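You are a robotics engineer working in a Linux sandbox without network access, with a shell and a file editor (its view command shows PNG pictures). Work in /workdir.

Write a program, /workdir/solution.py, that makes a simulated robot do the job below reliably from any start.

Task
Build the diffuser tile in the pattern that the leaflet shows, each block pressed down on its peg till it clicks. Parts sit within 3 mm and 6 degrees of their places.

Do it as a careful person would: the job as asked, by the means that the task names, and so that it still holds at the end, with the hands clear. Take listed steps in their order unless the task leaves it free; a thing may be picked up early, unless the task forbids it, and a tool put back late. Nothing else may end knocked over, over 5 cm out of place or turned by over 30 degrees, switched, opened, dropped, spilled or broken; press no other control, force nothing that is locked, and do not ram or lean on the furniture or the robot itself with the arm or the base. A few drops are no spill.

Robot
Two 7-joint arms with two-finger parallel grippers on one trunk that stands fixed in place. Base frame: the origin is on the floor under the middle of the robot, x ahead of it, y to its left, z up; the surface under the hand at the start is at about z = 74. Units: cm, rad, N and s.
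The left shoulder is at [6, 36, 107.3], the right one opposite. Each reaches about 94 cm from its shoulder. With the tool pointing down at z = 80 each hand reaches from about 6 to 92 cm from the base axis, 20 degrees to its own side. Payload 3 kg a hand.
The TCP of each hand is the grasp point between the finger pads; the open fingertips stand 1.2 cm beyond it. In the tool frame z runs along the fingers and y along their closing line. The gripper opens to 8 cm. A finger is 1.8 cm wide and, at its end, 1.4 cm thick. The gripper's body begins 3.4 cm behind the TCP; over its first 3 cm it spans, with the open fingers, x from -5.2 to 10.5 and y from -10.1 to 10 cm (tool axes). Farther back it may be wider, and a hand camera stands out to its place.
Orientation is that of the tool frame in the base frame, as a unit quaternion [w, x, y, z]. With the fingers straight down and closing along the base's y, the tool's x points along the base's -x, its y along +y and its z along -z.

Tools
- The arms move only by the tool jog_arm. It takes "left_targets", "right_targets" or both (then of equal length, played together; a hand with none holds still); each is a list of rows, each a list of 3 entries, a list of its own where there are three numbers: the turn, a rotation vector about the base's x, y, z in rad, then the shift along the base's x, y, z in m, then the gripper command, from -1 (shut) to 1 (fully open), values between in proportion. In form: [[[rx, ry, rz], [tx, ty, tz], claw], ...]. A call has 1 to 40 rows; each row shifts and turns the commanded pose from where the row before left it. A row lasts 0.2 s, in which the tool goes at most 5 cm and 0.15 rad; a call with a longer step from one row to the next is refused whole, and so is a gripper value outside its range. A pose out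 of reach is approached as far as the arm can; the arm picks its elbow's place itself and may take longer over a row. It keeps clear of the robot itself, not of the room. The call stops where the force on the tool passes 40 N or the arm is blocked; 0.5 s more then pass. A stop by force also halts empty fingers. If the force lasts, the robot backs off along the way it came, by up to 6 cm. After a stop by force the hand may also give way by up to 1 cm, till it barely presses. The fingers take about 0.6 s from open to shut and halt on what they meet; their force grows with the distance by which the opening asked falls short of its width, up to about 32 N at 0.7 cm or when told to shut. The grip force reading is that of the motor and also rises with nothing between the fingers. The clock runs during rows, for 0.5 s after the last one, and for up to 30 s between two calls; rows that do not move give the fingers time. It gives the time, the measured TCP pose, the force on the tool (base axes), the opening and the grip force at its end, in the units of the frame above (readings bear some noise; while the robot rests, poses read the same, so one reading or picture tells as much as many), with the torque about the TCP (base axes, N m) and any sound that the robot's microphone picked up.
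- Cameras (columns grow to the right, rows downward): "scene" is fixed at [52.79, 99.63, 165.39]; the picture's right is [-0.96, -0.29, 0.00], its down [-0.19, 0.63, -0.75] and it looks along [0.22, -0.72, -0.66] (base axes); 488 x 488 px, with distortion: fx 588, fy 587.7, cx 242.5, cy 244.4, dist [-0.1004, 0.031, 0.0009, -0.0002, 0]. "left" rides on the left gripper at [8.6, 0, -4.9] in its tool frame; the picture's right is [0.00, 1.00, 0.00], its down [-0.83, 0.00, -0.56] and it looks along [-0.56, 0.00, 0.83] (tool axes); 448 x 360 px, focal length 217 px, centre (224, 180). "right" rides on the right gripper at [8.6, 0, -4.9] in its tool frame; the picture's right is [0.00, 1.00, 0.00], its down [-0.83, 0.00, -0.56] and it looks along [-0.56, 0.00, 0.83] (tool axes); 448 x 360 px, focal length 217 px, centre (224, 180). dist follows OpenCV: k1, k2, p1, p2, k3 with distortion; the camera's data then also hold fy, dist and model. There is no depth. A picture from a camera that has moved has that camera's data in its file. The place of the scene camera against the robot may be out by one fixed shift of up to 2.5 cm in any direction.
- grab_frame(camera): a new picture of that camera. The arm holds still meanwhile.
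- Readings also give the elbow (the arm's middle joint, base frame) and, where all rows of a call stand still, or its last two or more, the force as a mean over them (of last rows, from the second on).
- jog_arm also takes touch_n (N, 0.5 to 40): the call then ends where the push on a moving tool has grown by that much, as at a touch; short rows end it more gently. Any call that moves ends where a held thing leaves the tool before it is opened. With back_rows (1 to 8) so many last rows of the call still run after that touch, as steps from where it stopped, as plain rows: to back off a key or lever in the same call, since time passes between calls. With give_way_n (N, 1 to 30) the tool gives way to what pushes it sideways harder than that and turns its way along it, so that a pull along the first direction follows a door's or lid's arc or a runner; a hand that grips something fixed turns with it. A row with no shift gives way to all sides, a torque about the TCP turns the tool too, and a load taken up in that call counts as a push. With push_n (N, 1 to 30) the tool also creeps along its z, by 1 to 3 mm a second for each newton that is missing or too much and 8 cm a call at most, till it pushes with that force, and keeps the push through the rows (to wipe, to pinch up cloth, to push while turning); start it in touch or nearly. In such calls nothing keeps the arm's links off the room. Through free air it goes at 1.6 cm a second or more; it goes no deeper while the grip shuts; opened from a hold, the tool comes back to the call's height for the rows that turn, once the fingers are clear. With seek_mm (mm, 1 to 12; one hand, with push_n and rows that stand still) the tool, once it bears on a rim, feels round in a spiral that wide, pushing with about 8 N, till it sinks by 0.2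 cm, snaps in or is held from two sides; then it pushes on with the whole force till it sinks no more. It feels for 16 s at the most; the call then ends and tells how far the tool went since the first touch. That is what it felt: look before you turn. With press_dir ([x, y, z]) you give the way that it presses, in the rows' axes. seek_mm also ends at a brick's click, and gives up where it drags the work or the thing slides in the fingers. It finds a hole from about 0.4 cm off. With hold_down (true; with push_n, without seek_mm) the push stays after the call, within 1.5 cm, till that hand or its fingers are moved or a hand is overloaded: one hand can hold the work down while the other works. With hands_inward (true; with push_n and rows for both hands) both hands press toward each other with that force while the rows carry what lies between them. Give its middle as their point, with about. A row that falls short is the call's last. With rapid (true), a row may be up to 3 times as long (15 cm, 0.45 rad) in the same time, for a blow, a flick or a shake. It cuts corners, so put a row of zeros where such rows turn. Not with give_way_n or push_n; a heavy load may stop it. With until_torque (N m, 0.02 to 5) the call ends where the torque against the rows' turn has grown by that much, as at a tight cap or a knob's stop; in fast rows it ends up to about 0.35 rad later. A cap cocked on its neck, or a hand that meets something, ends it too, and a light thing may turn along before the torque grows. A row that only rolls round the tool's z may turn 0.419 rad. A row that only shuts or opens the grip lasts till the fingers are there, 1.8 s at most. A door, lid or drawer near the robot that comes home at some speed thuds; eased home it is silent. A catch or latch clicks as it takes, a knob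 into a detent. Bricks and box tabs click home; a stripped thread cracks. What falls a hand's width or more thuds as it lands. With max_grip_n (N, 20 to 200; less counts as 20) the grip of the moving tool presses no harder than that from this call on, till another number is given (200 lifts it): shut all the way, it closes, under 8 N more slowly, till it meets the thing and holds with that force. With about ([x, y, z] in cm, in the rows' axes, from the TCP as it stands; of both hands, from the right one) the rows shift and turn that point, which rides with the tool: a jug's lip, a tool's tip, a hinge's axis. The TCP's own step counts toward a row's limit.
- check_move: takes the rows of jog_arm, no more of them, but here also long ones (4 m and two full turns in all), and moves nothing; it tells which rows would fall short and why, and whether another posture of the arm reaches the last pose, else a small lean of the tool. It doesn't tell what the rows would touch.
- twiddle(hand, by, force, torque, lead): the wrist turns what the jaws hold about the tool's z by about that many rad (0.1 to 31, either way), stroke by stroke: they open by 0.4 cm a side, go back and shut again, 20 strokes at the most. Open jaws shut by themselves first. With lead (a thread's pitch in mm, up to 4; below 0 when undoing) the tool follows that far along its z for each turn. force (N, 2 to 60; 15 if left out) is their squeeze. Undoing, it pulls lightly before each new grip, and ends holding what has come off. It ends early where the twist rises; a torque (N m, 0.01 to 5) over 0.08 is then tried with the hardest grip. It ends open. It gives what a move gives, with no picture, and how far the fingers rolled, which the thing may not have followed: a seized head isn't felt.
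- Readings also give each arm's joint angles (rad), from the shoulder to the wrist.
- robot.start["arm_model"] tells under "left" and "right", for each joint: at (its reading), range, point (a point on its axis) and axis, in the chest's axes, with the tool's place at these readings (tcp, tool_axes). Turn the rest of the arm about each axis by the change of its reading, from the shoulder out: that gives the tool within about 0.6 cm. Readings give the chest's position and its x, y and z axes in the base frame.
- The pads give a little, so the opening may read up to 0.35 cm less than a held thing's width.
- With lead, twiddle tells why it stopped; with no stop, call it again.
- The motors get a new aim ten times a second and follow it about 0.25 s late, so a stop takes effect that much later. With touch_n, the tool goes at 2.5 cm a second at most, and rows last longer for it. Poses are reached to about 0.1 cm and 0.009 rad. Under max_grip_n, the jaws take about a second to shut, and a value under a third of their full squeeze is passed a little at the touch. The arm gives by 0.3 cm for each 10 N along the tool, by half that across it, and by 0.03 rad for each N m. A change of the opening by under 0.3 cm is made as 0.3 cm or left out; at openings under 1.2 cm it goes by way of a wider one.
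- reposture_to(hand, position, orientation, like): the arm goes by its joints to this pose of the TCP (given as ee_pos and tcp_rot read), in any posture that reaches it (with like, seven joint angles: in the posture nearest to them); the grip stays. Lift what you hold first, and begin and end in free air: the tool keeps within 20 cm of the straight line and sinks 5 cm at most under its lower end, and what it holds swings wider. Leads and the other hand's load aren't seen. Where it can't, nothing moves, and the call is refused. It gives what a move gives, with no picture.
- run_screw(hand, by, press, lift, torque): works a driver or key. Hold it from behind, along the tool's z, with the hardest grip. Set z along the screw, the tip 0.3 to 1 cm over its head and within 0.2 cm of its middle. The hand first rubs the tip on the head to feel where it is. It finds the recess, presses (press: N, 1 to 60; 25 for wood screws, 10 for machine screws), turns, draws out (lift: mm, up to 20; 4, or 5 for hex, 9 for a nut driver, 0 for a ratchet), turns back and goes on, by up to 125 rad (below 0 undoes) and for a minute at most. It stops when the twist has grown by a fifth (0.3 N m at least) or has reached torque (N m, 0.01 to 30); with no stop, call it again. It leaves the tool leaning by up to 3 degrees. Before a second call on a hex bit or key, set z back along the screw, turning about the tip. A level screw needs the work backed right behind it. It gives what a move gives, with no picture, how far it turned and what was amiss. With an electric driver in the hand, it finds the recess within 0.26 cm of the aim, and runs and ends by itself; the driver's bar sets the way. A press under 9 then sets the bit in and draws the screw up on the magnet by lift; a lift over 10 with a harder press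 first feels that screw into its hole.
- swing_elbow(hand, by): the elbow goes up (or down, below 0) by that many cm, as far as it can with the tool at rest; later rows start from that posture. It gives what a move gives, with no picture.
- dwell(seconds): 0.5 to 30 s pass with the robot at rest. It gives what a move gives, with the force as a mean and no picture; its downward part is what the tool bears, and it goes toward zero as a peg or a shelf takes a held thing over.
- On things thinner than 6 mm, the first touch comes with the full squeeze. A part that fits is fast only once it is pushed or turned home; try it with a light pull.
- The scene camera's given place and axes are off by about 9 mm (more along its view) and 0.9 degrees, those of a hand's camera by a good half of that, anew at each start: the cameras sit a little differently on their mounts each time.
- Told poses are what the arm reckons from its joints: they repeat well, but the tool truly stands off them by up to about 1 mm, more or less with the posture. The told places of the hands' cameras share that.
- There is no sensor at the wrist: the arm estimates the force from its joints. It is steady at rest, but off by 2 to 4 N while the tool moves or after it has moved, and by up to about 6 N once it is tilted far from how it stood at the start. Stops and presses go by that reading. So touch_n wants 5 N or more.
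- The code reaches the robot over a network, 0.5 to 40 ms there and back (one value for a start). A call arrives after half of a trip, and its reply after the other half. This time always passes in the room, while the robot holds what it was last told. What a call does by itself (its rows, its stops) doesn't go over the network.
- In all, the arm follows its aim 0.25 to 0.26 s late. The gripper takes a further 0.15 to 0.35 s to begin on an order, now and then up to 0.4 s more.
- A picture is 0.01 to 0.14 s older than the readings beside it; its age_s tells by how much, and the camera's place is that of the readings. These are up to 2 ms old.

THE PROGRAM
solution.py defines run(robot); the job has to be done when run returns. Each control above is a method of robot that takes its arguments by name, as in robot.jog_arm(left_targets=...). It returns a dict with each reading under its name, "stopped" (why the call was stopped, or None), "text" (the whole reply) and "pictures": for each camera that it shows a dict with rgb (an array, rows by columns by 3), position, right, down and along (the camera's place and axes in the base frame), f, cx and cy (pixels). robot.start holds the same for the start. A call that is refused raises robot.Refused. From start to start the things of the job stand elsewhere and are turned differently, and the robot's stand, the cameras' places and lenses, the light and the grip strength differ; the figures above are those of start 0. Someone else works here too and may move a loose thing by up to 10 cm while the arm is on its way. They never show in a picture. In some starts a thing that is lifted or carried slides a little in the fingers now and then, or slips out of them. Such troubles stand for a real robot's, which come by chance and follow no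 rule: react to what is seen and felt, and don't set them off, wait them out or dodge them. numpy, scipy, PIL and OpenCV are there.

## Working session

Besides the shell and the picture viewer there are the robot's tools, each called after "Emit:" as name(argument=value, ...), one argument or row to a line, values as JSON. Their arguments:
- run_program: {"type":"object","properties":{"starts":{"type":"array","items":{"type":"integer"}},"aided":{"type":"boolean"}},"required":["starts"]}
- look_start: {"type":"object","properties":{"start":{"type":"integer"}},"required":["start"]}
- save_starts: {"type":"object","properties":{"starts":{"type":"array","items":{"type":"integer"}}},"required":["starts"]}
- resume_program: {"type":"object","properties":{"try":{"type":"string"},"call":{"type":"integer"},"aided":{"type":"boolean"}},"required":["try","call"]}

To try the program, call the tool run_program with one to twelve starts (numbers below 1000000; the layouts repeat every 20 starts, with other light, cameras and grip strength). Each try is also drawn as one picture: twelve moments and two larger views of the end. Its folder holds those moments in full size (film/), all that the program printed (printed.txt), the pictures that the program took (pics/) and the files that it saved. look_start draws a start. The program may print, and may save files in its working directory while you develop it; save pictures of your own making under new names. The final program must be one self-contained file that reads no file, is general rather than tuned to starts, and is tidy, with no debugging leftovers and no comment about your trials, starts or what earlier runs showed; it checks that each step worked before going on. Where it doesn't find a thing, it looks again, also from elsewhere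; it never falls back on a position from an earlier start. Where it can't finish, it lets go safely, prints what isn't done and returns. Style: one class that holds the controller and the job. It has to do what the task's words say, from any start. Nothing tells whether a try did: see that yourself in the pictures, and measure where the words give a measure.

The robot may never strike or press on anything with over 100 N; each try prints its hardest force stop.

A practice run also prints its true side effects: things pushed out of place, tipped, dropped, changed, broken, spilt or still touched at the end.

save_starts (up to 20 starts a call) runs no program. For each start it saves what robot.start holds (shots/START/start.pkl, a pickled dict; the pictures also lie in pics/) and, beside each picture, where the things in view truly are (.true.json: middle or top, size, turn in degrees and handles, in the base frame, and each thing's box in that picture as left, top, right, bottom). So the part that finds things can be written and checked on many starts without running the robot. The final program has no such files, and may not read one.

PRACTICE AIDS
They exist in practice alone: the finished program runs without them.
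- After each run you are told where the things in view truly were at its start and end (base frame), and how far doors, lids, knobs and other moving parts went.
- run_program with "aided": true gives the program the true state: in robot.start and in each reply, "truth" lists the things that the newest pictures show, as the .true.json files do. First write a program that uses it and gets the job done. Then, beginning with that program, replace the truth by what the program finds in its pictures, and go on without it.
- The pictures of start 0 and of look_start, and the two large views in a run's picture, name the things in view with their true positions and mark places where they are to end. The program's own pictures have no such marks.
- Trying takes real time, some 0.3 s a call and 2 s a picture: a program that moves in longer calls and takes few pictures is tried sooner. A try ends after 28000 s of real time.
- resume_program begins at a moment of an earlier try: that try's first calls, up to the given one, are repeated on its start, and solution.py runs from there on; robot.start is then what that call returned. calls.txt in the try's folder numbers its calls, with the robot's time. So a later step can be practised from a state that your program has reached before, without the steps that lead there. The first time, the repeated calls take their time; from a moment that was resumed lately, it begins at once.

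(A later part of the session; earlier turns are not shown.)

```bash
cd /workdir && cat src/70_job.py
```

```text
    # ------------------------------------------------------------------ handling

    def forget(self, block):
        self.loose = [other for other in self.loose if other is not block]

    def feel_height(self, hand):
        """Touches the top of a standing block with shut fingers, and calibrates the camera anew with that height."""
        choices = [(block, self.pose_for(self.hold(block.kind, 0, UP * (block.half[2] + FINGER_TIP), 0), block, quarter))
                   for block in self.loose if not self.astray(block) for quarter in range(4)]
        costs = [self.pose_costs(hand, [self.raised(pose, -0.8)], SHUT, self.obstacles(block), 5)[0]
                 + np.linalg.norm(block.centre - self.plate.centre) / 50 for block, pose in choices]
        if not np.isfinite(costs).any():
            return
        block, pose = choices[np.argmin(costs)]
        self.go(hand, self.above(hand, pose, 3))
        self.check_block(self.look(hand), block)
        self.set_fingers(hand, SHUT)
        self.follow(hand, [self.raised(pose, 1.2)], 2.0, touch_n=8)
        if self.slide(hand, -2 * UP, 0.15, touch_n=6):
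            raise self.Trouble(f"the top of a {block.kind} block was not felt")
        self.rest(hand, 4, push_n=6)
        floor = self.pose(hand)[0][2] - FINGER_TIP - LENGTH[block.kind]
        self.slide(hand, 4 * UP)
        self.set_fingers(hand, OPEN)
        if abs(floor - self.floor) > 0.8:
            raise self.Trouble(f"the top of a {block.kind} block was felt at the wrong height")
        self.plate.centre[2] = floor + PLATE_THICK
        self.calibrate(hand, self.circles[hand], height_known=True)
        for block in self.loose:
            if not self.astray(block):
                block.centre[2] = floor + block.half[2]

    def take(self, move):
        """Looks at the block from close by, grips it and lifts it."""
        block, hand = move.block, move.hand
        self.go(hand, self.above(hand, self.pose_for(move.held, block, move.quarter), 4.5))
        self.set_fingers(hand, move.opening)
        view = self.look(hand)
        self.check_block(view, block)
        self.check_others(view)
        pose = self.pose_for(move.held, block, move.quarter)
        if not self.settle(hand, self.backed(pose, np.linalg.norm(self.pose(hand)[0] - pose[0])), np.zeros(3)):
            raise self.Trouble("the hand could not be lined up with a block")
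        if not self.lower(hand, pose[0]):
            raise self.Trouble("the hand met something on its way down to a block")
        self.set_fingers(hand, SHUT)
        width, position = self.reading[hand + "_width"], self.pose(hand)[0]
        if width < WIDTH - 0.8 or move.cell and abs(width - WIDTH + 0.03) > 0.25:
            block.doubtful = True
            raise self.Trouble(f"the fingers did not close squarely on a {block.kind} block")
        self.forget(block)
        self.held[hand] = self.gripped(block, (position, pose[1]), width)
        if not self.slide(hand, self.above(hand, self.pose(hand), 1.5)[0] - position):
            raise self.Trouble(f"a {block.kind} block could not be lifted")

    def let_go(self, hand):
        self.held[hand] = None
        self.set_fingers(hand, self.reading[hand + "_width"] + LITTLE_PLAY)
        self.slide(hand, self.backed(self.pose(hand), 4)[0] - self.pose(hand)[0])

    def set_down(self, hand):
        """Puts the held block down on a free part of the board."""
        for _ in range(3):
            choice = self.placement(hand, self.held[hand]) or self.placement(hand, self.held[hand], margin=1)
            if choice is None:
                break
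            self.go(hand, self.above(hand, self.pose_for(self.held[hand], choice.target, choice.quarter), 2))
            self.check_held(self.look(hand))
            goal = self.pose_for(self.held[hand], choice.target, choice.quarter)
            if self.pose_costs(hand, [goal], self.width(self.held[hand]) + LITTLE_PLAY, self.obstacles(), 6, 1)[0] == np.inf:
                continue
            if not (self.settle(hand, self.above(hand, goal, 2), np.zeros(3)) and self.lower(hand, goal[0] + 1.2 * UP)):
                raise self.Trouble("a block met something on its way down")
            self.slide(hand, -3 * UP, 0.15, touch_n=6)
            choice.target.centre[:2] = self.carried(self.held[hand], self.pose(hand)).centre[:2]
            self.loose.append(choice.target)
            self.let_go(hand)
            return
        raise self.Trouble("there is no place to put a block down")

    def mount_block(self, hand, cell):
        """Carries the held block to its cell, sets it on the peg and presses it home; tells whether that worked."""
        for _ in range(4):
            poses = [self.pose_for(self.held[hand], self.seat(cell), quarter) for quarter in range(4)]
            costs = self.pose_costs(hand, poses, RELEASING, self.obstacles(), max(LENGTH[self.pattern[cell]], 5), 1)
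            if costs.min() == np.inf:
                return False
            self.go(hand, self.above(hand, poses[costs.argmin()], 2))
            view = self.look(hand)
            if not self.check_held(view):
                return False
            self.refine_plate(view)
            held = self.held[hand]
            goal = self.pose_for(held, self.seat(cell), costs.argmin())
            if self.pose_costs(hand, [goal], RELEASING, self.obstacles(), 5, 1)[0] == np.inf:
                continue
            if self.settle(hand, self.above(hand, goal, 2, 0.8), held.centre - held.rotation[:, 2] * held.half[2]) and self.find_peg(hand, goal):
                home = self.clicked or self.press(hand, (10, 20))
                self.let_go(hand)
                self.finish(hand, cell, home)
                return True
            self.slide(hand, (self.above(hand, goal, 2)[0][2] - self.pose(hand)[0][2]) * UP)
        return False

    def find_peg(self, hand, goal):
        """Lowers the held block, feeling round for the peg if it comes to rest on top of it; tells whether it is on."""
        self.clicked = False
        self.lower(hand, np.append(self.pose(hand)[0][:2], goal[0][2] + 0.35))
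        if 0.75 < self.pose(hand)[0][2] - goal[0][2] < PEG_HEIGHT + 0.6:
            self.rest(hand, 5, push_n=10, press_dir=[0, 0, -1], seek_mm=4)
        return self.clicked or self.pose(hand)[0][2] - goal[0][2] < 0.75

    def downward(self, hand):
        """The way to press for a straight push: a little inward, as the arm gives outward under load."""
        way = 0.14 * self.inward(hand, self.pose(hand)[0]) - UP
        return way / np.linalg.norm(way)

    def press(self, hand, forces):
        """Pushes down, harder and harder, till the block clicks."""
        for force in forces:
            self.rest(hand, 5, push_n=force, press_dir=self.downward(hand).tolist())
            if self.clicked:
                break
        return self.clicked

    def tamp(self, hand, cell):
        """With the hand above a block that is on its peg: presses on its top with shut fingers till it clicks."""
        seat = self.seat(cell)
        top = seat.centre + UP * seat.half[2]
        self.set_fingers(hand, SHUT)
        position, rotation = self.pose(hand)
        tip = rotation @ [0.9 * np.sign(-rotation[2, 0]) * (abs(rotation[2, 0]) > 0.05), 0, FINGER_TIP]
        self.slide(hand, np.append((top - tip - position)[:2], 0))
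        self.clicked = False
        self.lower(hand, top - tip + 0.3 * UP)
        if not self.press(hand, (15, 30)):
            self.slide(hand, 1.2 * self.downward(hand), 0.06)
        height = self.pose(hand)[0][2] + tip[2] - top[2]
        self.slide(hand, 5 * UP)
        self.set_fingers(hand, RELEASING)
        if not self.clicked and abs(height) > 0.2:
            raise self.Trouble(f"a {seat.kind} block did not click home")
        return self.clicked

    def finish(self, hand, cell, home):
        """Counts the cell as done, once its block is pressed home."""
        if not (home or self.tamp(hand, cell) or self.tamp(hand, cell)):
            self.silent.add(cell)
        self.seated.add(cell)

    def peg_under(self, block):
        """The cell in which a loose block sits on its own peg, or None."""
        for cell in self.open_cells(block.kind):
            offset = block.centre - self.seat(cell).centre
            if np.linalg.norm(offset[:2]) < 0.5 and abs(offset[2]) < 0.8 and block.rotation[2, 2] > 0.98:
                return cell
        return None

    def press_home(self, block, cell):
        """Presses a block home that has dropped onto its peg."""
        holds = [self.hold(block.kind, angle, UP * (block.half[2] + FINGER_TIP), abs(angle) / 10) for angle in range(-25, 26, 5)]
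        table = self.grips(self.seat(cell), holds, SHUT, self.obstacles(block))
        if not table:
            raise self.Trouble(f"a {block.kind} block on its peg cannot be reached")
        hand, k = min(table, key=lambda way: table[way][0] + holds[way[1]].cost)
        self.go(hand, self.above(hand, self.pose_for(holds[k], self.seat(cell), table[hand, k][1]), 2))
        self.finish(hand, cell, False)
        self.forget(block)

    # ------------------------------------------------------------------ the job

    def calibrate_cameras(self):
        if self.plate is None:
            self.find_plate()
        for hand in sorted(set(HANDS) - set(self.circles), key=lambda hand: np.linalg.norm(self.plate.centre - self.shoulder(hand))):
            self.measure_plate(hand)

    def know_blocks(self):
        """Makes sure that it is known how each loose block lies."""
        if not self.surveyed:
            self.survey()
        for block in [block for block in self.loose if block.doubtful]:
            self.inspect(block)

    def calibrate_height(self, hand):
        self.know_blocks()
        self.feel_height(hand)

    def seat_one(self, kind):
        """Seats one more block, with whatever has to be stood up or moved aside first."""
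        for _ in range(10):
            self.know_blocks()
            for block in self.loose:
                if cell := self.peg_under(block):
                    return self.press_home(block, cell)
            move = self.plan(kind)
            self.take(move)
            if move.cell and self.mount_block(move.hand, move.cell):
                return None
            if move.cell:
                self.failures.append((move.hand, self.pose(move.hand)))
            self.set_down(move.hand)
            self.loose[-1].doubtful |= move.cell is not None
        raise self.Trouble(f"no {kind} block could be brought to its peg")

    def recover(self):
        """Draws the hands back and puts down what they hold; what lies where has to be looked at anew."""
        for hand in HANDS:
            if not self.held[hand] and self.opening[hand] == SHUT and self.reading[hand + "_width"] > 1:
                self.set_fingers(hand, min(self.reading[hand + "_width"] + 1, OPEN))
            position, rotation = self.pose(hand)
            if self.plate and position[2] < self.floor + 18 and not self.held[hand]:
                self.follow(hand, [self.backed((position, rotation), 3),
                                   self.within_reach(hand, self.raised((position, rotation), self.floor + 21 - position[2]), LEAST_SLACK)])
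            if self.held[hand]:
                self.surveyed = True
                self.set_down(hand)
        self.surveyed = False

    def persist(self, step, *arguments, tries=7):
        """Does a step; if it goes wrong, recovers and does it again."""
        trouble = None
        for _ in range(tries):
            try:
                if trouble:
                    self.recover()
                return step(*arguments)
            except (self.Trouble, self.robot.Refused) as error:
                trouble = error
                print("Trouble:", trouble)
                self.failures += [(hand, self.pose(hand)) for hand in HANDS
                                  if np.linalg.norm(self.pose(hand)[0] - self.parking(hand)[0]) > 2]
        raise self.Trouble(str(trouble))

    def clear_hands(self):
        for hand in HANDS:
            if self.held[hand]:
                self.recover()
        for hand in HANDS:
            self.park(hand)

    def run(self):
        try:
            self.persist(self.calibrate_cameras, tries=3)
            self.persist(self.read_leaflet, tries=2)
            for hand in HANDS:
                self.persist(self.calibrate_height, hand)
            for kind in LENGTH:
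                while self.open_cells(kind):
                    self.persist(self.seat_one, kind)
            print("The tile is built." + (f"  No click was heard from {len(self.silent)} of its blocks." if self.silent else ""))
        except self.Trouble as trouble:
            left = ", ".join(f"{len(self.open_cells(kind))} {kind}" for kind in LENGTH) if self.pattern else "all"
            print(f"Not done: {trouble}.  Blocks still to be seated: {left}.")
        try:
            self.persist(self.clear_hands, tries=3)
        except self.Trouble as trouble:
            print(f"The hands could not be cleared: {trouble}.")


def run(robot):
    TileBuilder(robot).run()
```

```bash
cd /workdir && cat src/60_plan.py src/dev_wrap.py
```

```text
    # ------------------------------------------------------------------ planning

    def hold(self, kind, angle, point, cost=0.0):
        """A block in the tool's frame: the tool stands at that angle to its axis, with the TCP at that point in it."""
        rotation = self.attitude(0, angle * DEG).T
        return self.block(kind, -rotation @ point, rotation, cost=cost, angle=angle)

    @staticmethod
    def width(held):
        return 2 * abs(held.rotation[1]) @ held.half

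    def top_holds(self, kind):
        """The ways of holding a block by its top, as it must be held to go on a peg."""
        return [self.hold(kind, angle, UP * (LENGTH[kind] / 2 - depth), (angle / 20) ** 2 + 0.8 - depth)
                for angle in range(-25, 26, 5) for depth in (0.8, 0.55, 0.3)]

    def all_holds(self, kind):
        """The ways of holding a block from any side."""
        if kind not in self.holds:
            ends = LENGTH[kind] / 2 - 0.9
            self.holds[kind] = self.top_holds(kind) + [
                self.hold(kind, side * angle, np.array([-side * out, 0, along]), 2 + out + abs(along) / 4)
                for side, angle, out in itertools.product((-1, 1), range(35, 181, 5), (0.5, 1.2))
                for along in np.linspace(-ends, ends, 3 if ends < 3 else 5)]
            for held in self.holds[kind]:
                held.tumbles = self.fewest_tumbles(held)
        return self.holds[kind]

    def fewest_tumbles(self, held):
        """How many quarter turns from upright a block is at best, when it is put down out of this hold."""
        for tumbles, quarter in itertools.product(range(2), (0, 2)):
            target = self.block(held.kind, np.zeros(3), self.turn([0, -tumbles * np.pi / 2, 0]))
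            pose = self.pose_for(held, target, quarter)
            lowest = min(map(self.bottom, self.hand_boxes(pose, RELEASING)))
            if -pose[1][2, 2] > np.cos(MOST_LEAN_OUTWARD) and lowest > self.bottom(target) + LEAST_GAP:
                return tumbles
        return 2

    def pose_for(self, held, target, quarter):
        """The tool's pose at which a block so held lies as the target does, turned about its axis by quarters."""
        rotation = target.rotation @ self.turn(quarter * np.pi / 2 * UP) @ held.rotation.T
        return target.centre - rotation @ held.centre, rotation

    def pose_cost(self, hand, pose, rise, margin):
        """How awkward a pose is for the arm, with the way that far up from it; infinite if it cannot be reached."""
        axis = pose[1][:, 2]
        outward = -axis @ self.inward(hand, pose[0]) > 0.5 * np.linalg.norm(axis[:2])
        steepest = (MOST_LEAN_OUTWARD if outward else MOST_LEAN) + 0.1 * margin
        if -axis[2] < np.cos(steepest) or abs(pose[1][2, 1]) > np.sin(MOST_LEAN):
            return np.inf
        slack, room = min(self.slack(hand, pose), self.slack(hand, self.backed(pose, rise))), self.heading(hand, pose)[1]
        apart = np.linalg.norm((pose[0] - HAND_LENGTH * axis - self.parking(self.other(hand))[0])[:2])
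        if slack < LEAST_SLACK - 0.5 * margin or room < (5 - 2 * margin) * DEG or apart < 26 - margin:
            return np.inf
        failures = sum(other == hand and np.linalg.norm((place - pose[0])[:2]) < 4 and np.trace(rotation.T @ pose[1]) > 2.85
                       for other, (place, rotation) in self.failures)
        return 1.5 / min(slack, 4) + 0.2 / min(room, 1.5) + failures ** 2

    def way_clearances(self, hand, poses, opening, obstacles):
        """The empty hand's clearance at each pose and on its way there."""
        return np.min([self.clearances(hand, [self.backed(pose, back) for pose in poses], opening, obstacles) for back in (0, 2.5)], 0)

    def pose_costs(self, hand, poses, opening, obstacles, rise, margin=0):
        """The same for many poses, which must also be clear.  A margin of 1 lets a planned pose be slightly off."""
        costs = np.array([self.pose_cost(hand, pose, rise, margin) for pose in poses])
        within = np.flatnonzero(costs < np.inf)
        gaps = self.way_clearances(hand, [poses[k] for k in within], opening, obstacles)
        costs[within] += np.where(gaps > LEAST_GAP - 0.3 * margin, 0.5 / np.clip(gaps, 0.1, 1.5), np.inf)
        return costs

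    def grips(self, block, holds, opening, obstacles):
        """For each hand and number of a hold that can be had on the block: the cost and quarter of its best side."""
        poses = [self.pose_for(held, block, quarter) for held in holds for quarter in range(4)]
        rise = max(LENGTH[block.kind], 5) if self.upright(block) else 5
        table = {}
        for hand in HANDS:
            costs = self.pose_costs(hand, poses, opening, obstacles, rise).reshape(-1, 4)
            table.update({(hand, k): (row.min(), row.argmin()) for k, row in enumerate(costs) if row.min() < np.inf})
        return table

    def plan_direct(self, kind, *without):
        """The easiest move of a block to a cell that can be made now, such that the other blocks also get a cell."""
        blocks, cells, holds = [block for block in self.loose if block.kind == kind], self.open_cells(kind), self.top_holds(kind)
        leaving = [self.grips(self.seat(cell), holds, RELEASING, self.obstacles(*without)) for cell in cells]

        def moves(*gone):
            table, costs = {}, np.full((len(blocks), len(cells)), 100.0)
            for row, block in enumerate(blocks):
                for (hand, k), (cost, quarter) in self.grips(block, holds, PICKING, self.obstacles(block, *gone, *without)).items():
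                    for column, leave in enumerate(leaving):
                        way = np.linalg.norm(block.centre - self.seat(cells[column]).centre)
                        total = cost + holds[k].cost + leave.get((hand, k), [np.inf])[0] + way ** 2 / 1000
                        if total < costs[row, column]:
                            costs[row, column] = total
                            table[row, column] = Record(block=block, hand=hand, held=holds[k], quarter=quarter, cell=cells[column], opening=PICKING)
            return table, costs

        (now, costs), (_, later) = moves(), moves(*blocks)

        def total_cost(pair):
            rest = np.delete(np.delete(later, pair[0], 0), pair[1], 1)
            return 1.2 * costs[pair] + rest[linear_sum_assignment(rest)].sum()

        return now[min(now, key=total_cost)] if now else None

    def free_spots(self, *gone):
        """The roomiest places on the board, each with how good it is."""
        grid = np.stack(np.meshgrid(np.linspace(-1, 1, 9), np.linspace(-1, 1, 17), 0), -1).reshape(-1, 3)
        spots = self.board.centre + grid * (self.board.half - 0.8 * WIDTH) @ self.board.rotation.T
        spots = spots[abs((spots - self.plate.centre) @ self.plate.rotation)[:, :2].max(1) > PLATE_HALF + 1.3 * WIDTH]
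        room = np.min([np.linalg.norm((spots - solid.centre)[:, :2], axis=1) for solid in self.solids(*gone)], 0).clip(0, 14)
        edge = (self.board.half - abs((spots - self.board.centre) @ self.board.rotation))[:, :2].min(1).clip(0, 9)
        costs = np.linalg.norm(spots - self.reading["chest position"], axis=1) / 6 - room / 2 - edge / 2
        return [(costs[k], spots[k]) for k in np.argsort(costs) if room[k] > 6][:40]

    def placement(self, hand, held, *gone, margin=0):
        """Where to put a held block down: upright if it can be, else so that it can be taken and turned further."""
        obstacles, choices = self.obstacles(*gone), []
        roll = self.turn(UP * np.pi / 4 * (min(abs(held.rotation[1, :2])) > 0.4))
        rests = [(tumbles, self.turn(yaw * DEG * UP) @ self.plate.rotation @ self.turn([0, -tumbles * np.pi / 2, 0]) @ roll)
                 for tumbles, yaws in enumerate(([0], range(0, 360, 30), [0])) for yaw in yaws]
        for cost, spot in self.free_spots(*gone):
            for tumbles, rotation in rests:
                target = self.block(held.kind, spot, rotation, doubtful=tumbles > 0 or held.rotation[2, 2] > -0.85, moves=held.moves + 1)
                target.centre[2] += self.floor - self.bottom(target)
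                overhang = abs((spot - self.board.centre) @ self.board.rotation) + abs(self.board.rotation.T @ rotation) @ target.half - self.board.half
                if overhang[:2].max() < 0 and self.gaps([target], self.solids(*gone)).min() > 2:
                    choices += [Record(cost=cost + 20 * tumbles, tumbles=tumbles, target=target, quarter=quarter) for quarter in range(4)]
        poses = [self.pose_for(held, choice.target, choice.quarter) for choice in choices]
        costs = self.pose_costs(hand, poses, self.width(held) + LITTLE_PLAY, obstacles, 6, margin) + [choice.cost for choice in choices]
        choices = [choices[k] for k in np.argsort(costs)[:min(np.isfinite(costs).sum(), 30)]]
        for choice in choices:
            onward = [hold for hold in self.all_holds(held.kind) if hold.tumbles < choice.tumbles]
            if not choice.tumbles or self.grips(choice.target, onward, PICKING, obstacles + [choice.target]):
                return choice
        return choices[0] if choices and margin else None

    def plan_lift(self, block, *without):
        """A move that takes the block to a free place, where it is as near to upright as it can be."""
        holds = self.all_holds(block.kind)
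        table = self.grips(block, holds, PICKING, self.obstacles(*without))
        tried = set()
        for hand, k in sorted(table, key=lambda way: (holds[way[1]].tumbles, table[way][0] + holds[way[1]].cost)):
            if (hand, holds[k].angle, holds[k].tumbles) not in tried:
                tried.add((hand, holds[k].angle, holds[k].tumbles))
                choice = self.placement(hand, holds[k], block, *without)
                if choice and choice.tumbles <= holds[k].tumbles:
                    return Record(block=block, hand=hand, held=holds[k], quarter=table[hand, k][1], cell=None, opening=PICKING)
        return None

    def gripped(self, block, pose, width):
        """The block in the frame of a tool whose fingers have closed on it, to that width; its faces turn to the pads."""
        rotation = pose[1].T @ block.rotation
        k = np.argmax(abs(rotation[1]) * (abs(2 * block.half - width) < 0.3))
        if abs(2 * block.half[k] - width) < 0.3:
            rotation = Rotation.align_vectors([0, np.sign(rotation[1, k]), 0], rotation[:, k])[0].as_matrix() @ rotation
        return self.block(block.kind, (block.centre - pose[0]) @ pose[1] * [1, 0, 1], rotation, moves=block.moves)

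    def pinch(self, hand, block, axes, room, opening):
        """The clearest pose, a little askew if need be, in which the fingers close along the y of the block's axes given.

        The pads' middle stays within room (along their x and z) of the block's.  Gives the pose and its clearance.
        """
        limits, obstacles = np.array([np.inf, 0.3, *room]), self.obstacles()
        numbers = np.sin(self.random.uniform(-1.5, 1.5, (1500, 4))) * [0, *limits[1:]] + np.outer(self.random.uniform(0, 2 * np.pi, 1500), [1, 0, 0, 0])
        for step in (0.5, 0.3, 0.2, 0.1, 0):
            rotations = axes @ Rotation.from_euler("YX", numbers[:, :2]).as_matrix()
            poses = list(zip(block.centre + numbers[:, 2:] @ axes[:, ::2].T - 0.5 * rotations[:, :, 2], rotations))
            costs = np.array([self.pose_cost(hand, pose, 5, 0) for pose in poses])
            within = np.flatnonzero(costs < np.inf)
            if not len(within):
                return None, -np.inf
            gaps = self.way_clearances(hand, [poses[k] for k in within], opening, obstacles)
            awkward = costs[within] + 10 * abs(numbers[within, 1]) + np.linalg.norm(numbers[within, 2:], axis=1)
            order = np.argsort(0.02 * awkward - np.minimum(gaps, 0.4))
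            pose, gap, best = poses[within[order[0]]], gaps[order[0]], numbers[within[order[:12]]]
            numbers = np.vstack([best, np.repeat(best, 15, 0) + self.random.normal(0, step, (15 * len(best), 4)) * [0.5, 0.25, 1, 1]])
            numbers = numbers.clip(-limits, limits)
        return pose, gap

    def plan_rescue(self, block):
        """A move that takes a block to a free place by any pinch: on two sides, by its ends or across two edges."""
        length = LENGTH[block.kind]
        pinches = [(quarter * UP, WIDTH, (WIDTH, length)) for quarter in range(4)]
        pinches += [(np.array([side, 0, 0]), length, (WIDTH, WIDTH)) for side in (-1, 1) if length + PLAY < OPEN]
        pinches += [((quarter + 0.5) * UP, WIDTH * np.sqrt(2), (0, length)) for quarter in range(4)]
        for (quarters, width, face), hand in itertools.product(pinches, HANDS):
            axes, opening = block.rotation @ self.turn(quarters * np.pi / 2), width + LITTLE_PLAY
            if abs(axes[2, 1]) < np.sin(MOST_LEAN + 0.3):
                pose, gap = self.pinch(hand, block, axes, np.maximum(np.array(face) / 2 - 0.3, 0), opening)
                if gap > 0.15 and self.placement(hand, self.gripped(block, pose, width), block, margin=0.1):
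                    held = self.block(block.kind, (block.centre - pose[0]) @ pose[1], pose[1].T @ block.rotation)
                    return Record(block=block, hand=hand, held=held, quarter=0, opening=opening, cell=None)
        return None

    def astray(self, block):
        """Whether a block has fallen over, or lies on the plate or on something else."""
        return not self.upright(block) or self.bottom(block) > self.floor + 0.5

    def plan(self, kind):
        """The next move: of a block that is astray, else of one of this kind; failing that, of one that is in the way."""
        astray = [block for block in self.loose if self.astray(block)]

        def attempt(*without):
            if astray:
                return next(filter(None, (self.plan_lift(block, *without) for block in astray)), None)
            return self.plan_direct(kind, *without)

        move = attempt() or next(filter(None, map(self.plan_rescue, astray)), None)
        if move:
            return move
        wanted = astray or [block for block in self.loose if block.kind == kind] + [self.seat(cell) for cell in self.open_cells(kind)]
        costs = []
        for block in self.loose:
            distance = min(np.linalg.norm((other.centre - block.centre)[:2]) for other in wanted)
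            if distance < 14:
                costs.append((30 * block.moves - 20 * bool(attempt(block)) + distance, block))
        for _, block in sorted(costs, key=lambda pair: pair[0]):
            move = self.plan_lift(block)
            if move:
                return move
        raise self.Trouble(f"a {wanted[0].kind} block cannot be reached")



# ---------------------------------------------------------------- development only
import pickle, time, traceback
import builtins, sys, zlib
_OUT = open('trace.txt', 'w')


def print(*a):
    builtins.print(*a, file=_OUT, flush=True)
    if str(a[0]).startswith(('Trouble', 'END', 'Not done', 'The ', 'INJECT')):
        builtins.print(*a)


np.set_printoptions(precision=2, suppress=True, linewidth=170)


def _short(x):
    if isinstance(x, Record):
        d = vars(x)
        if 'centre' in d:
            r = d['rotation']
            return f"<{d.get('kind', 'plate')} {d['centre']} yaw{(np.degrees(np.arctan2(r[1, 0], r[0, 0])) + 45) % 90 - 45:.1f} z{r[:, 2]}" + ''.join(f" {k}={d[k]:.2f}" for k in ('support', 'score') if k in d) + '>'
        if 'rgb' in d:
            return f"<view {d.get('n')}>"
        return '<' + ' '.join(f"{k}={_short(v)}" for k, v in d.items()) + '>'
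    if isinstance(x, tuple) and len(x) == 2 and isinstance(x[1], np.ndarray) and x[1].shape == (3, 3):
        return f"({x[0]} yaw{np.degrees(np.arctan2(-x[1][0, 1], x[1][1, 1])):.0f} ax{x[1][:, 2]})"
    if isinstance(x, (list, tuple)):
        return '[' + ', '.join(_short(y) for y in x) + ']' if len(x) < 5 else f'[{len(x)} items]'
    if isinstance(x, float):
        return f'{x:.2f}'
    return str(x)


_RATE, _SHARE, _LATE = 0.25, 1.0, 0.9


class _Robot:
    def __init__(s, robot):
        s.known = []
        s.rng = np.random.default_rng(zlib.crc32(np.ascontiguousarray(robot.start['pictures']['left']['rgb']).tobytes()))
        s.armed = False
        s.rate = _RATE * (s.rng.random() < _SHARE)
        s.r, s.start, s.Refused, s.n, s.truth, s.pics = robot, robot.start, robot.Refused, 0, None, 0

    def __getattr__(s, name):
        def call(**kw):
            s.n += 1
            h = 'left' if 'left_targets' in kw else 'right'
            rows = kw.get(h + '_targets', [])
            if s.armed and name == 'jog_arm' and len(rows) > 2 and len(kw) == 1 and rows[0][2] == -1:
                s.armed = False
                k = int(s.rng.integers(max(len(rows) - 9, 1), len(rows) + 1)) if s.rng.random() < _LATE else int(s.rng.integers(1, min(len(rows), 4) + 1))
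                r = s.r.jog_arm(**{h + '_targets': rows[:k]})
                print('INJECT drop at', np.array(r[h + '_ee_pos']), 'row', k, 'of', len(rows))
                s.r.jog_arm(**{h + '_targets': [[[0, 0, 0], [0, 0, 0], 0.2]] * 3})
                kw = {h + '_targets': [[[0, 0, 0], [0, 0, 0.02], 0.2]] + [[[0, 0, 0], [0, 0, 0], -1]] * 5}
                s.n += 2
            r = getattr(s.r, name)(**kw)
            if r.get('truth'):
                s.truth = r['truth']
                for x in s.truth:
                    key = (x['name'], tuple(x['centre']), x.get('tilt'))
                    if ('block' in x['name'] or 'plate' in x['name']) and not any(k[0] == key[0] and k[2] == key[2] and np.abs(np.subtract(k[1], key[1])).max() < 0.25 for k in s.known):
                        s.known.append(key)
                        if s.n > 30:
                            print('        truth:', x['name'], x['centre'], 'yaw', x.get('yaw'), 'tilt', x.get('tilt'))
            if name != 'grab_frame':
                h = 'left' if 'left_targets' in kw or kw.get('hand') == 'left' else 'right'
                rows = kw.get(h + '_targets', [])
                extra = [l for l in r['text'].splitlines() if not l.startswith(('left_', 'right_', 'chest', 'time_s', 'stops so far', 'left joints allow', 'right joints allow'))]
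                print(f"      #{s.n} t{r['time_s']:.0f} {h[0]} {len(rows)}r", {k: v for k, v in kw.items() if 'targets' not in k} or '', np.array(r[h + '_ee_pos']), 'F', np.array(r[h + '_force']), 'w', r[h + '_width'], r[h + '_finger_force'], ('STOP ' + str(r['stopped'])[:90]) if r['stopped'] else '', [e[:110] for e in extra if e.strip() and str(r['stopped'])[:30] not in e] or '')
            return r
        return call


def _trace(name):
    inner = getattr(TileBuilder, name)

    def outer(self, *a, **k):
        if name in _ENTER:
            print(f'>> {name}', *map(_short, a))
        t0 = time.process_time()
        r = inner(self, *a, **k)
        if name == 'take':
            self.robot.armed = self.robot.rng.random() < self.robot.rate
        if name not in _ENTER or r is not None:
            print(f'   {name}', *([] if name in _ENTER else map(_short, a[:2])), '->', _short(r), f'({time.process_time() - t0:.1f}s)')
        if name in ('calibrate', 'refine_plate', 'find_plate'):
            print('     plate', _short(self.plate), self.mount[a[0]] if name == 'calibrate' else '')
        if name in ('inspect', 'survey'):
            for b in self.loose[-1 if name == 'inspect' else 0:]:
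                print('     ', _short(b))
        return r
    setattr(TileBuilder, name, outer)


_ENTER = ('take', 'mount_block', 'set_down', 'feel_height', 'find_plate', 'read_leaflet', 'survey_views', 'recover', 'survey', 'tamp', 'inspect', 'press_home', 'find_peg')
for _n in _ENTER + ('calibrate', 'refine_plate', 'check_block', 'check_held', 'settle', 'press', 'examine', 'plan_rescue'):
    if hasattr(TileBuilder, _n):
        _trace(_n)
_look = TileBuilder.look
_LOG = []


def _looked(self, hand):
    v = _look(self, hand)
    v.n = len(_LOG)
    state = pickle.dumps({k: x for k, x in vars(self).items() if k not in ('robot', 'reading', 'views', 'circles', 'holds')}) if self.pattern else None
    d = {k: x for k, x in vars(v).items() if k not in ('smooth', 'maps')}
    d['rgb'] = v.rgb.astype(np.uint8)
    _LOG.append(dict(view=d, state=state, truth=self.robot.truth, call=self.robot.n, reading={k: x for k, x in self.reading.items() if k not in ('pictures', 'arm_model', 'truth')}))
    print(f'      #{self.robot.n} look {hand} view {v.n}')
    return v


TileBuilder.look = _looked
_init = TileBuilder.Trouble.__init__


def _trouble(self, *a):
    print('!! TROUBLE', *a)
    _init(self, *a)


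TileBuilder.Trouble.__init__ = _trouble


def run(robot):
    t = TileBuilder(_Robot(robot))
    t0 = time.time()
    try:
        t.run()
    except Exception:
        print('END EXCEPTION', traceback.format_exc())
    pickle.dump(_LOG, open('log.pkl', 'wb'))
    print('END seated', len(t.seated), 'calls', t.robot.n, 'views', len(_LOG), 'real', round(time.time() - t0), 'cpu', round(time.process_time()))
```

```bash
cd /workdir && ./mk.sh && cat src/20_geometry.py src/30_vision.py
```

```text
1648 solution.py
    # ------------------------------------------------------------------ solids

    @staticmethod
    def box(centre, half, rotation=np.eye(3), **more):
        return Record(centre=np.array(centre, float), half=np.array(half, float), rotation=rotation, **more)

    def hand_boxes(self, pose, opening):
        """Body, camera, its stalk, the box opposite, the wrist and both fingers."""
        parts = [((0, 0, -4.9), (2.1, 10.2, 1.5)), ((0, 0, -8.4), (3.1, 10.4, 2.0)),
                 ((9.1, 0, -6.6), (1.5, 1.3, 1.75)), ((5.0, 0, -8.0), (3.0, 0.6, 1.5)),
                 ((-3.6, 0, -6.4), (1.6, 1.7, 1.8)), ((0, 0, -18), (5.0, 5.0, 8.0))]
        for side in (-1, 1):
            parts += [((0, side * (opening / 2 + 0.7), 0.1), (0.9, 0.7, 1.1)),
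                      ((0, side * (opening / 2 + 1.2), -1.6), (1.0, 0.85, 0.6)),
                      ((0, side * (opening / 2 + 1.7), -2.8), (1.05, 0.95, 0.6))]
        return [self.box(pose[0] + pose[1] @ centre, half, pose[1]) for centre, half in parts]

    @staticmethod
    def stacked(boxes):
        return [np.array([getattr(box, name) for box in boxes]) for name in ("centre", "half", "rotation")]

    def gaps(self, some, others):
        """The gap between each of some boxes and each of the others, by their separating axes."""
        (centre_a, half_a, axes_a), (centre_b, half_b, axes_b) = self.stacked(some), self.stacked(others)
        local = np.einsum("abi,bij->abj", centre_a[:, None] - centre_b, axes_b)
        gaps = np.linalg.norm(np.maximum(abs(local) - half_b, 0), axis=2) - np.linalg.norm(half_a, axis=1)[:, None]
        a, b = np.nonzero(gaps < 3)
        rows_a, rows_b = axes_a[a].swapaxes(1, 2), axes_b[b].swapaxes(1, 2)
        crossed = np.cross(rows_a[:, :, None], rows_b[:, None]).reshape(-1, 9, 3)
        sizes = np.linalg.norm(crossed, axis=2, keepdims=True)
        axes = np.concatenate([rows_a, rows_b, np.where(sizes > 0.02, crossed / np.maximum(sizes, 0.02), rows_a[:, :1])], 1)
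        extent = abs(axes @ axes_a[a]) @ half_a[a, :, None] + abs(axes @ axes_b[b]) @ half_b[b, :, None]
        gaps[a, b] = (abs(axes @ (centre_b[b] - centre_a[a])[..., None]) - extent).max(axis=(1, 2))
        return gaps

    def carried(self, held, pose):
        """A block whose pose is given in the tool's frame, in the base frame."""
        return self.block(held.kind, pose[0] + pose[1] @ held.centre, pose[1] @ held.rotation)

    def clearances(self, hand, poses, opening, obstacles, held=None):
        """For each pose, the least gap between the obstacles and the hand with its wrist and what it holds."""
        parts = []
        for pose in poses:
            parts += self.hand_boxes(pose, opening) + [self.box(self.wrist(hand, pose), (7.5, 7.5, 5.5))]
            parts += [self.carried(held, pose)] if held else []
        return self.gaps(parts, obstacles).reshape(len(poses), -1).min(1) if poses else np.zeros(0)

    @staticmethod
    def bottom(box):
        return box.centre[2] - abs(box.rotation[2]) @ box.half

    @staticmethod
    def upright(block):
        return block.rotation[2, 2] > np.cos(4 * DEG)

    @property
    def floor(self):
        """The height of the board on which the plate and the blocks lie."""
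        return self.plate.centre[2] - PLATE_THICK

    def on_plate(self, offset, half):
        return self.box(self.plate.centre + self.plate.rotation @ offset, half, self.plate.rotation)

    def seat(self, cell):
        """The block that belongs in the cell, as it will sit there."""
        kind = self.pattern[cell]
        return self.block(kind, self.plate.centre + self.plate.rotation @ self.cell_offset(cell) + UP * LENGTH[kind] / 2,
                          self.plate.rotation)

    def open_cells(self, *kinds):
        return [cell for cell, kind in self.pattern.items() if kind in kinds and cell not in self.seated]

    def solids(self, *but):
        """The blocks that are known, loose or seated, and the plate."""
        blocks = [block for block in self.loose if not any(block is other for other in but)]
        plate = self.on_plate(-UP * PLATE_THICK / 2, [PLATE_HALF, PLATE_HALF, PLATE_THICK / 2])
        return blocks + [self.seat(cell) for cell in self.seated] + [plate]

    def obstacles(self, *but):
        """What a hand must keep clear of.  While the blocks' places are in doubt, that is a layer as tall as they are."""
        if self.plate is None:
            return [self.box([70, 0, TABLE_Z], [100, 100, 18])]
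        ground = self.box(self.plate.centre - UP * PLATE_THICK, [100, 100, 0 if self.surveyed else max(LENGTH.values()) + 2])
        pegs = [self.on_plate(self.cell_offset(cell), [PEG_HALF, PEG_HALF, PEG_HEIGHT]) for cell in self.open_cells(*LENGTH)]
        stops = self.on_plate(-UP * PLATE_THICK, [PLATE_HALF + STOP_WIDTH, PLATE_HALF + STOP_WIDTH, STOP_HEIGHT])
        return self.solids(*but) + pegs + self.fixtures + [stops, ground]

    def first_hit(self, eye, rays, boxes, margin=0.0):
        """At what multiple of each ray from the eye it first meets one of the boxes; infinite if it misses."""
        nearest = np.full(len(rays), np.inf)
        for box in boxes:
            start, way = (eye - box.centre) @ box.rotation, rays @ box.rotation + 1e-12
            low, high = (-box.half - margin - start) / way, (box.half + margin - start) / way
            enter, leave = np.minimum(low, high).max(1), np.maximum(low, high).min(1)
            nearest = np.where((enter < leave) & (enter > 0), np.minimum(nearest, enter), nearest)
        return nearest

    @staticmethod
    def outline(edges, spacing):
        """Points along edges (start, end, normals of the two faces), each with its direction and normals."""
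        points = []
        for start, end, normal_a, normal_b in (map(np.array, edge) for edge in edges):
            length = np.linalg.norm(end - start)
            count = max(int(length / spacing), 1)
            points += [(start + (end - start) * (k + 1) / (count + 1), (end - start) / length, normal_a, normal_b)
                       for k in range(count)]
        return np.array(points, float)

    @staticmethod
    def box_edges(half, centre=(0, 0, 0)):
        unit = np.eye(3)
        for along, (a, b) in itertools.product(range(3), itertools.product((-1, 1), repeat=2)):
            normal_a, normal_b = a * unit[along - 1], b * unit[along - 2]
            middle = centre + (normal_a + normal_b) * half
            yield middle - unit[along] * half, middle + unit[along] * half, normal_a, normal_b

    @staticmethod
    def cell_offset(cell):
        return np.array([cell[0] - 1.5, cell[1] - 1.5, 0]) * PITCH

    def plate_edges(self, mark, pegs):
        """The plate's rim, its mark and the given pegs, from the middle of its top."""
        sides = [np.array(side, float) for side in ((1, 0, 0), (0, 1, 0), (-1, 0, 0), (0, -1, 0))]
        for out, along in zip(sides, sides[1:] + sides[:1]):
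            def edge(middle, half, normal_a, normal_b):
                return middle + half * (out - along), middle + half * (out + along), normal_a, normal_b
            yield edge(0, PLATE_HALF, UP, UP)
            yield edge(self.cell_offset(mark), MARK_HALF, UP, UP)
            for foot in map(self.cell_offset, pegs):
                slope = out + UP * (PEG_HALF - PEG_TIP_HALF) / (PEG_HEIGHT - PEG_SHOULDER)
                yield edge(foot, PEG_HALF, out, out)
                yield edge(foot + UP * PEG_SHOULDER, PEG_HALF, out, slope)
                yield edge(foot + UP * PEG_HEIGHT, PEG_TIP_HALF, UP, UP)
                corner = foot + PEG_HALF * (out + along)
                yield corner, corner + UP * PEG_SHOULDER, out, along

    # ------------------------------------------------------------------ pictures

    def look(self, hand):
        return self.view_of(hand, self.robot.grab_frame(camera=hand)["pictures"][hand])

    def lens_in_tool(self, hand):
        """The told place of the hand's camera and the way that it looks, in the tool's frame."""
        picture, (position, rotation) = self.robot.start["pictures"][hand], self.pose(hand)
        return (picture["position"] - position) @ rotation, picture["along"] @ rotation

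    def viewpoint(self, hand, target, rotation, least):
        """The nearest pose in free air, at least that far off, from which the camera looks at the target."""
        place, along = self.lens[hand]
        poses = [self.within_reach(hand, (target - rotation @ (place + distance * along), rotation), 1.5)
                 for distance in np.arange(least, 60)]
        return poses[np.argmax(self.clearances(hand, poses, OPEN, self.obstacles()) > 2)]

    def look_from(self, hand, pose):
        """A picture from the pose, or from as near to it as the arm reaches; None if that is not in free air."""
        pose = self.within_reach(hand, pose, 1.5)
        if self.clearances(hand, [pose], OPEN, self.obstacles())[0] < 1.5 or self.heading(hand, pose)[1] < 0.05:
            return None
        self.go(hand, pose)
        self.set_fingers(hand, OPEN)
        return self.look(hand)

    def circle(self, hand, target, attitudes, distance):
        """Pictures of the target from all round."""
        side, arm, views = SIDE[hand], target - self.shoulder(hand), []
        for yaw, lean, roll in attitudes:
            rotation = self.attitude(np.arctan2(arm[1], arm[0]) + side * yaw * DEG, lean * DEG, side * roll * DEG)
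            views.append(self.look_from(hand, self.viewpoint(hand, target, rotation, distance)))
        return [view for view in views if view]

    def view_of(self, hand, picture):
        rgb = np.ascontiguousarray(picture["rgb"], np.float32)
        return Record(hand=hand, rgb=rgb, smooth=cv2.GaussianBlur(rgb, (0, 0), 0.7), maps={},
                      eye=np.array(picture["position"], float),
                      axes=np.column_stack([picture[name] for name in ("right", "down", "along")]),
                      focal=picture["f"], middle=np.array([picture["cx"], picture["cy"]]) - 0.5,
                      tool=self.pose(hand), opening=self.reading[hand + "_width"])

    def camera(self, view, mount=None):
        """The camera's true pose: the told one, corrected by how it sits on its mount."""
        mount = self.mount[view.hand] if mount is None else mount
        return view.eye + view.axes @ mount[:3], view.axes @ self.turn(mount[3:])

    def project(self, view, points, camera=None):
        eye, axes = camera or self.camera(view)
        local = (points - eye) @ axes
        return local[..., :2] / np.maximum(local[..., 2:], 0.1) * view.focal + view.middle

    def rays(self, view, pixels):
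        flat = (np.asarray(pixels, float) - view.middle) / view.focal
        return np.column_stack([flat, np.ones(len(flat))]) @ self.camera(view)[1].T

    def on_level(self, view, pixels, height):
        eye, rays = self.camera(view)[0], self.rays(view, pixels)
        return eye + rays * ((height - eye[2]) / rays[:, 2:])

    @staticmethod
    def inside(view, pixels, border=3):
        return ((pixels >= border) & (pixels < np.array(view.rgb.shape[1::-1]) - 1 - border)).all(-1)

    def fingers(self, view):
        return [self.box(part.centre, part.half + 0.2, part.rotation)
                for part in self.hand_boxes(view.tool, view.opening)[-6:]]

    def edge_maps(self, view, blur):
        """For each of 12 directions, how clearly an edge runs that way at each pixel, from 0 to 1."""
        if blur not in view.maps:
            image = np.log(view.smooth + 14)
            grad_u, grad_v = (cv2.Sobel(image, cv2.CV_32F, *order, scale=1 / 8) for order in ((1, 0), (0, 1)))
            v, u = np.mgrid[-4:5, -4:5]
            maps = []
            for angle in np.arange(12) * np.pi / 12:
                c, s = np.float32(np.cos(angle)), np.float32(np.sin(angle))
                kernel = np.exp(-(c * u + s * v) ** 2 / 8 - (c * v - s * u) ** 2 / 0.5)
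                across, along = (np.linalg.norm(cv2.filter2D(grad, -1, kernel / kernel.sum()), axis=2)
                                 for grad in (c * grad_v - s * grad_u, c * grad_u + s * grad_v))
                strength = np.maximum(across - 1.5 * along - 0.01, 0)
                strength = strength / (strength + 0.04) * (across / (cv2.dilate(across, np.ones((3, 3))) + 1e-6)) ** 2
                spread = cv2.dilate(strength, cv2.getStructuringElement(cv2.MORPH_ELLIPSE, (2 * blur + 1,) * 2))
                maps.append(cv2.GaussianBlur(spread, (0, 0), 0.5 + blur / 2))
            view.maps[blur] = (np.array(maps) * 255).astype(np.uint8)
        return view.maps[blur]

    def depth_map(self, view, boxes):
        """How far along the camera's axis the fingers or the boxes lie, at every third pixel."""
        v, u = np.mgrid[1:view.rgb.shape[0]:3, 1:view.rgb.shape[1]:3]
        rays = self.rays(view, np.column_stack([u.ravel(), v.ravel()]))
        return self.first_hit(self.camera(view)[0], rays, self.fingers(view) + boxes).reshape(u.shape)

    def edge_scores(self, scene, outline, centres, rotations, blur):
        """For many poses of an outline: the mean clearness of its edges in view, and the share in view."""
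        total, count = np.zeros((2, len(centres)))
        for view, depth in zip(scene.views, scene.depths):
            eye, axes = self.camera(view)
            maps = self.edge_maps(view, blur)
            shifts, turns = ((centres - eye) @ axes).astype(np.float32), (axes.T @ rotations).astype(np.float32)
            middles = self.project(view, centres)
            in_view = np.flatnonzero(self.inside(view, middles, -60))
            for some in np.array_split(in_view, len(in_view) // 2000 + 1):
                point, way, normal_a, normal_b = np.tensordot(turns[some], outline.astype(np.float32), (2, 2)).transpose(3, 1, 0, 2)
                point = point + shifts[some].T[:, :, None]
                flat = point[:2] / np.maximum(point[2], 0.1)
                u, v = (flat[k] * view.focal + (view.middle[k] + 0.5) for k in (0, 1))
                seen = (np.minimum((normal_a * point).sum(0), (normal_b * point).sum(0)) < 0) & (u > 2) & (v > 2)
                seen &= (u < maps.shape[2] - 3) & (v < maps.shape[1] - 3)
                u, v = (u * seen).astype(int), (v * seen).astype(int)
                seen &= point[2] < depth[v // 3, u // 3] + 0.5
                slope = way[:2] - flat * way[2]
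                direction = np.rint(np.arctan2(slope[1], slope[0]) * (12 / np.pi)).astype(int) % 12
                total[some] += (maps[direction, v, u] * seen).sum(1) / 255
                count[some] += seen.sum(1)
        return total / (count + 0.1 * len(outline) * len(scene.views)), count / len(outline)

    def match_edges(self, view, camera, pose, outline, hiding, reach):
        """The outline's points in view, their normals in the picture and the edge found near each."""
        point, way, normal_a, normal_b = (outline @ pose[1].T).swapaxes(0, 1)
        point = point + pose[0]
        sight = point - camera[0]
        facing = np.array([(normal * sight).sum(1) for normal in (normal_a, normal_b)]) / np.linalg.norm(sight, axis=1)
        pixel = self.project(view, point, camera)
        sliver = (abs(facing).min(0) < 0.06) & (facing.max(0) < 0)
        seen = (facing.min(0) < -0.06) & ~sliver & self.inside(view, pixel, 5)
        seen[seen] = self.first_hit(camera[0], sight[seen], self.fingers(view) + hiding, 0.08) > 0.97
        if not seen.any():
            return None
        pixel = pixel[seen]
        along = self.project(view, point[seen] + 0.01 * way[seen], camera) - pixel
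        along /= np.linalg.norm(along, axis=1, keepdims=True) + 1e-12
        normal = along[:, ::-1] * [-1, 1]
        offsets = np.arange(-reach - 1, reach + 1.1, 0.5)
        line = pixel[:, None] + offsets[:, None] * normal[:, None]
        profile = sum(cv2.remap(view.smooth, (line + k * along[:, None]).astype(np.float32), None, cv2.INTER_CUBIC,
                                borderMode=cv2.BORDER_REPLICATE) for k in (-1.2, 0, 1.2)) / 3
        slope = np.linalg.norm(profile[:, 2:] - profile[:, :-2], axis=2)
        before, here, after = slope[:, :-2], slope[:, 1:-1], slope[:, 2:]
        contrast = here / (np.linalg.norm(profile[:, 2:-2], axis=2) + 25)
        merit = np.sqrt(contrast) * ((here >= before) & (here > after)) * np.exp(-0.7 * (offsets[2:-2] / reach) ** 2)
        best = np.arange(len(pixel)), merit.argmax(1)
        shift = offsets[2:-2][best[1]] + 0.25 * ((before - after) / np.minimum(before - 2 * here + after, -1e-6))[best]
        weight = np.clip((contrast[best] - 0.015) / 0.05, 0, 1) * (merit[best] > 0)
        return Record(points=outline[seen, 0], normal=normal, pixel=pixel + np.where(weight > 0, shift, 0)[:, None] * normal,
                      weight=weight)

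    def fit_edges(self, views, outline, place, spread, hiding, reaches, start=None):
        """Fits the numbers from which place(numbers, view) makes the camera's pose and the outline's.

        The numbers are expected within spread of zero.  Gives them, the share of the outline's points
        in view that lie on an edge, and how many points are in view.
        """
        numbers = np.zeros(len(spread)) if start is None else start
        for reach in reaches:
            matches = [(view, self.match_edges(view, *place(numbers, view), outline, hiding, reach)) for view in views]
            matches = [(view, match) for view, match in matches if match]
            if not matches:
                return numbers, 0.0, 0
            weight = np.concatenate([match.weight for _, match in matches])

            def misses(trial):
                parts = []
                for view, match in matches:
                    camera, (centre, rotation) = place(trial, view)
                    pixels = self.project(view, match.points @ rotation.T + centre, camera)
                    parts.append(((pixels - match.pixel) * match.normal).sum(1))
                return np.concatenate(parts)

            for _ in range(3):
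                miss = misses(numbers)
                slopes = np.column_stack([misses(numbers + 1e-3 * step) - miss for step in np.diag(spread)]) * 1e3
                trust = weight / (1 + (miss / (0.25 * reach + 0.1)) ** 2)
                numbers = numbers - spread * np.linalg.solve(slopes.T * trust @ slopes + np.eye(len(spread)),
                                                             slopes.T * trust @ miss + numbers / spread)
        return numbers, float(np.mean((weight > 0.3) & (abs(misses(numbers)) < 0.8))), len(weight)
```

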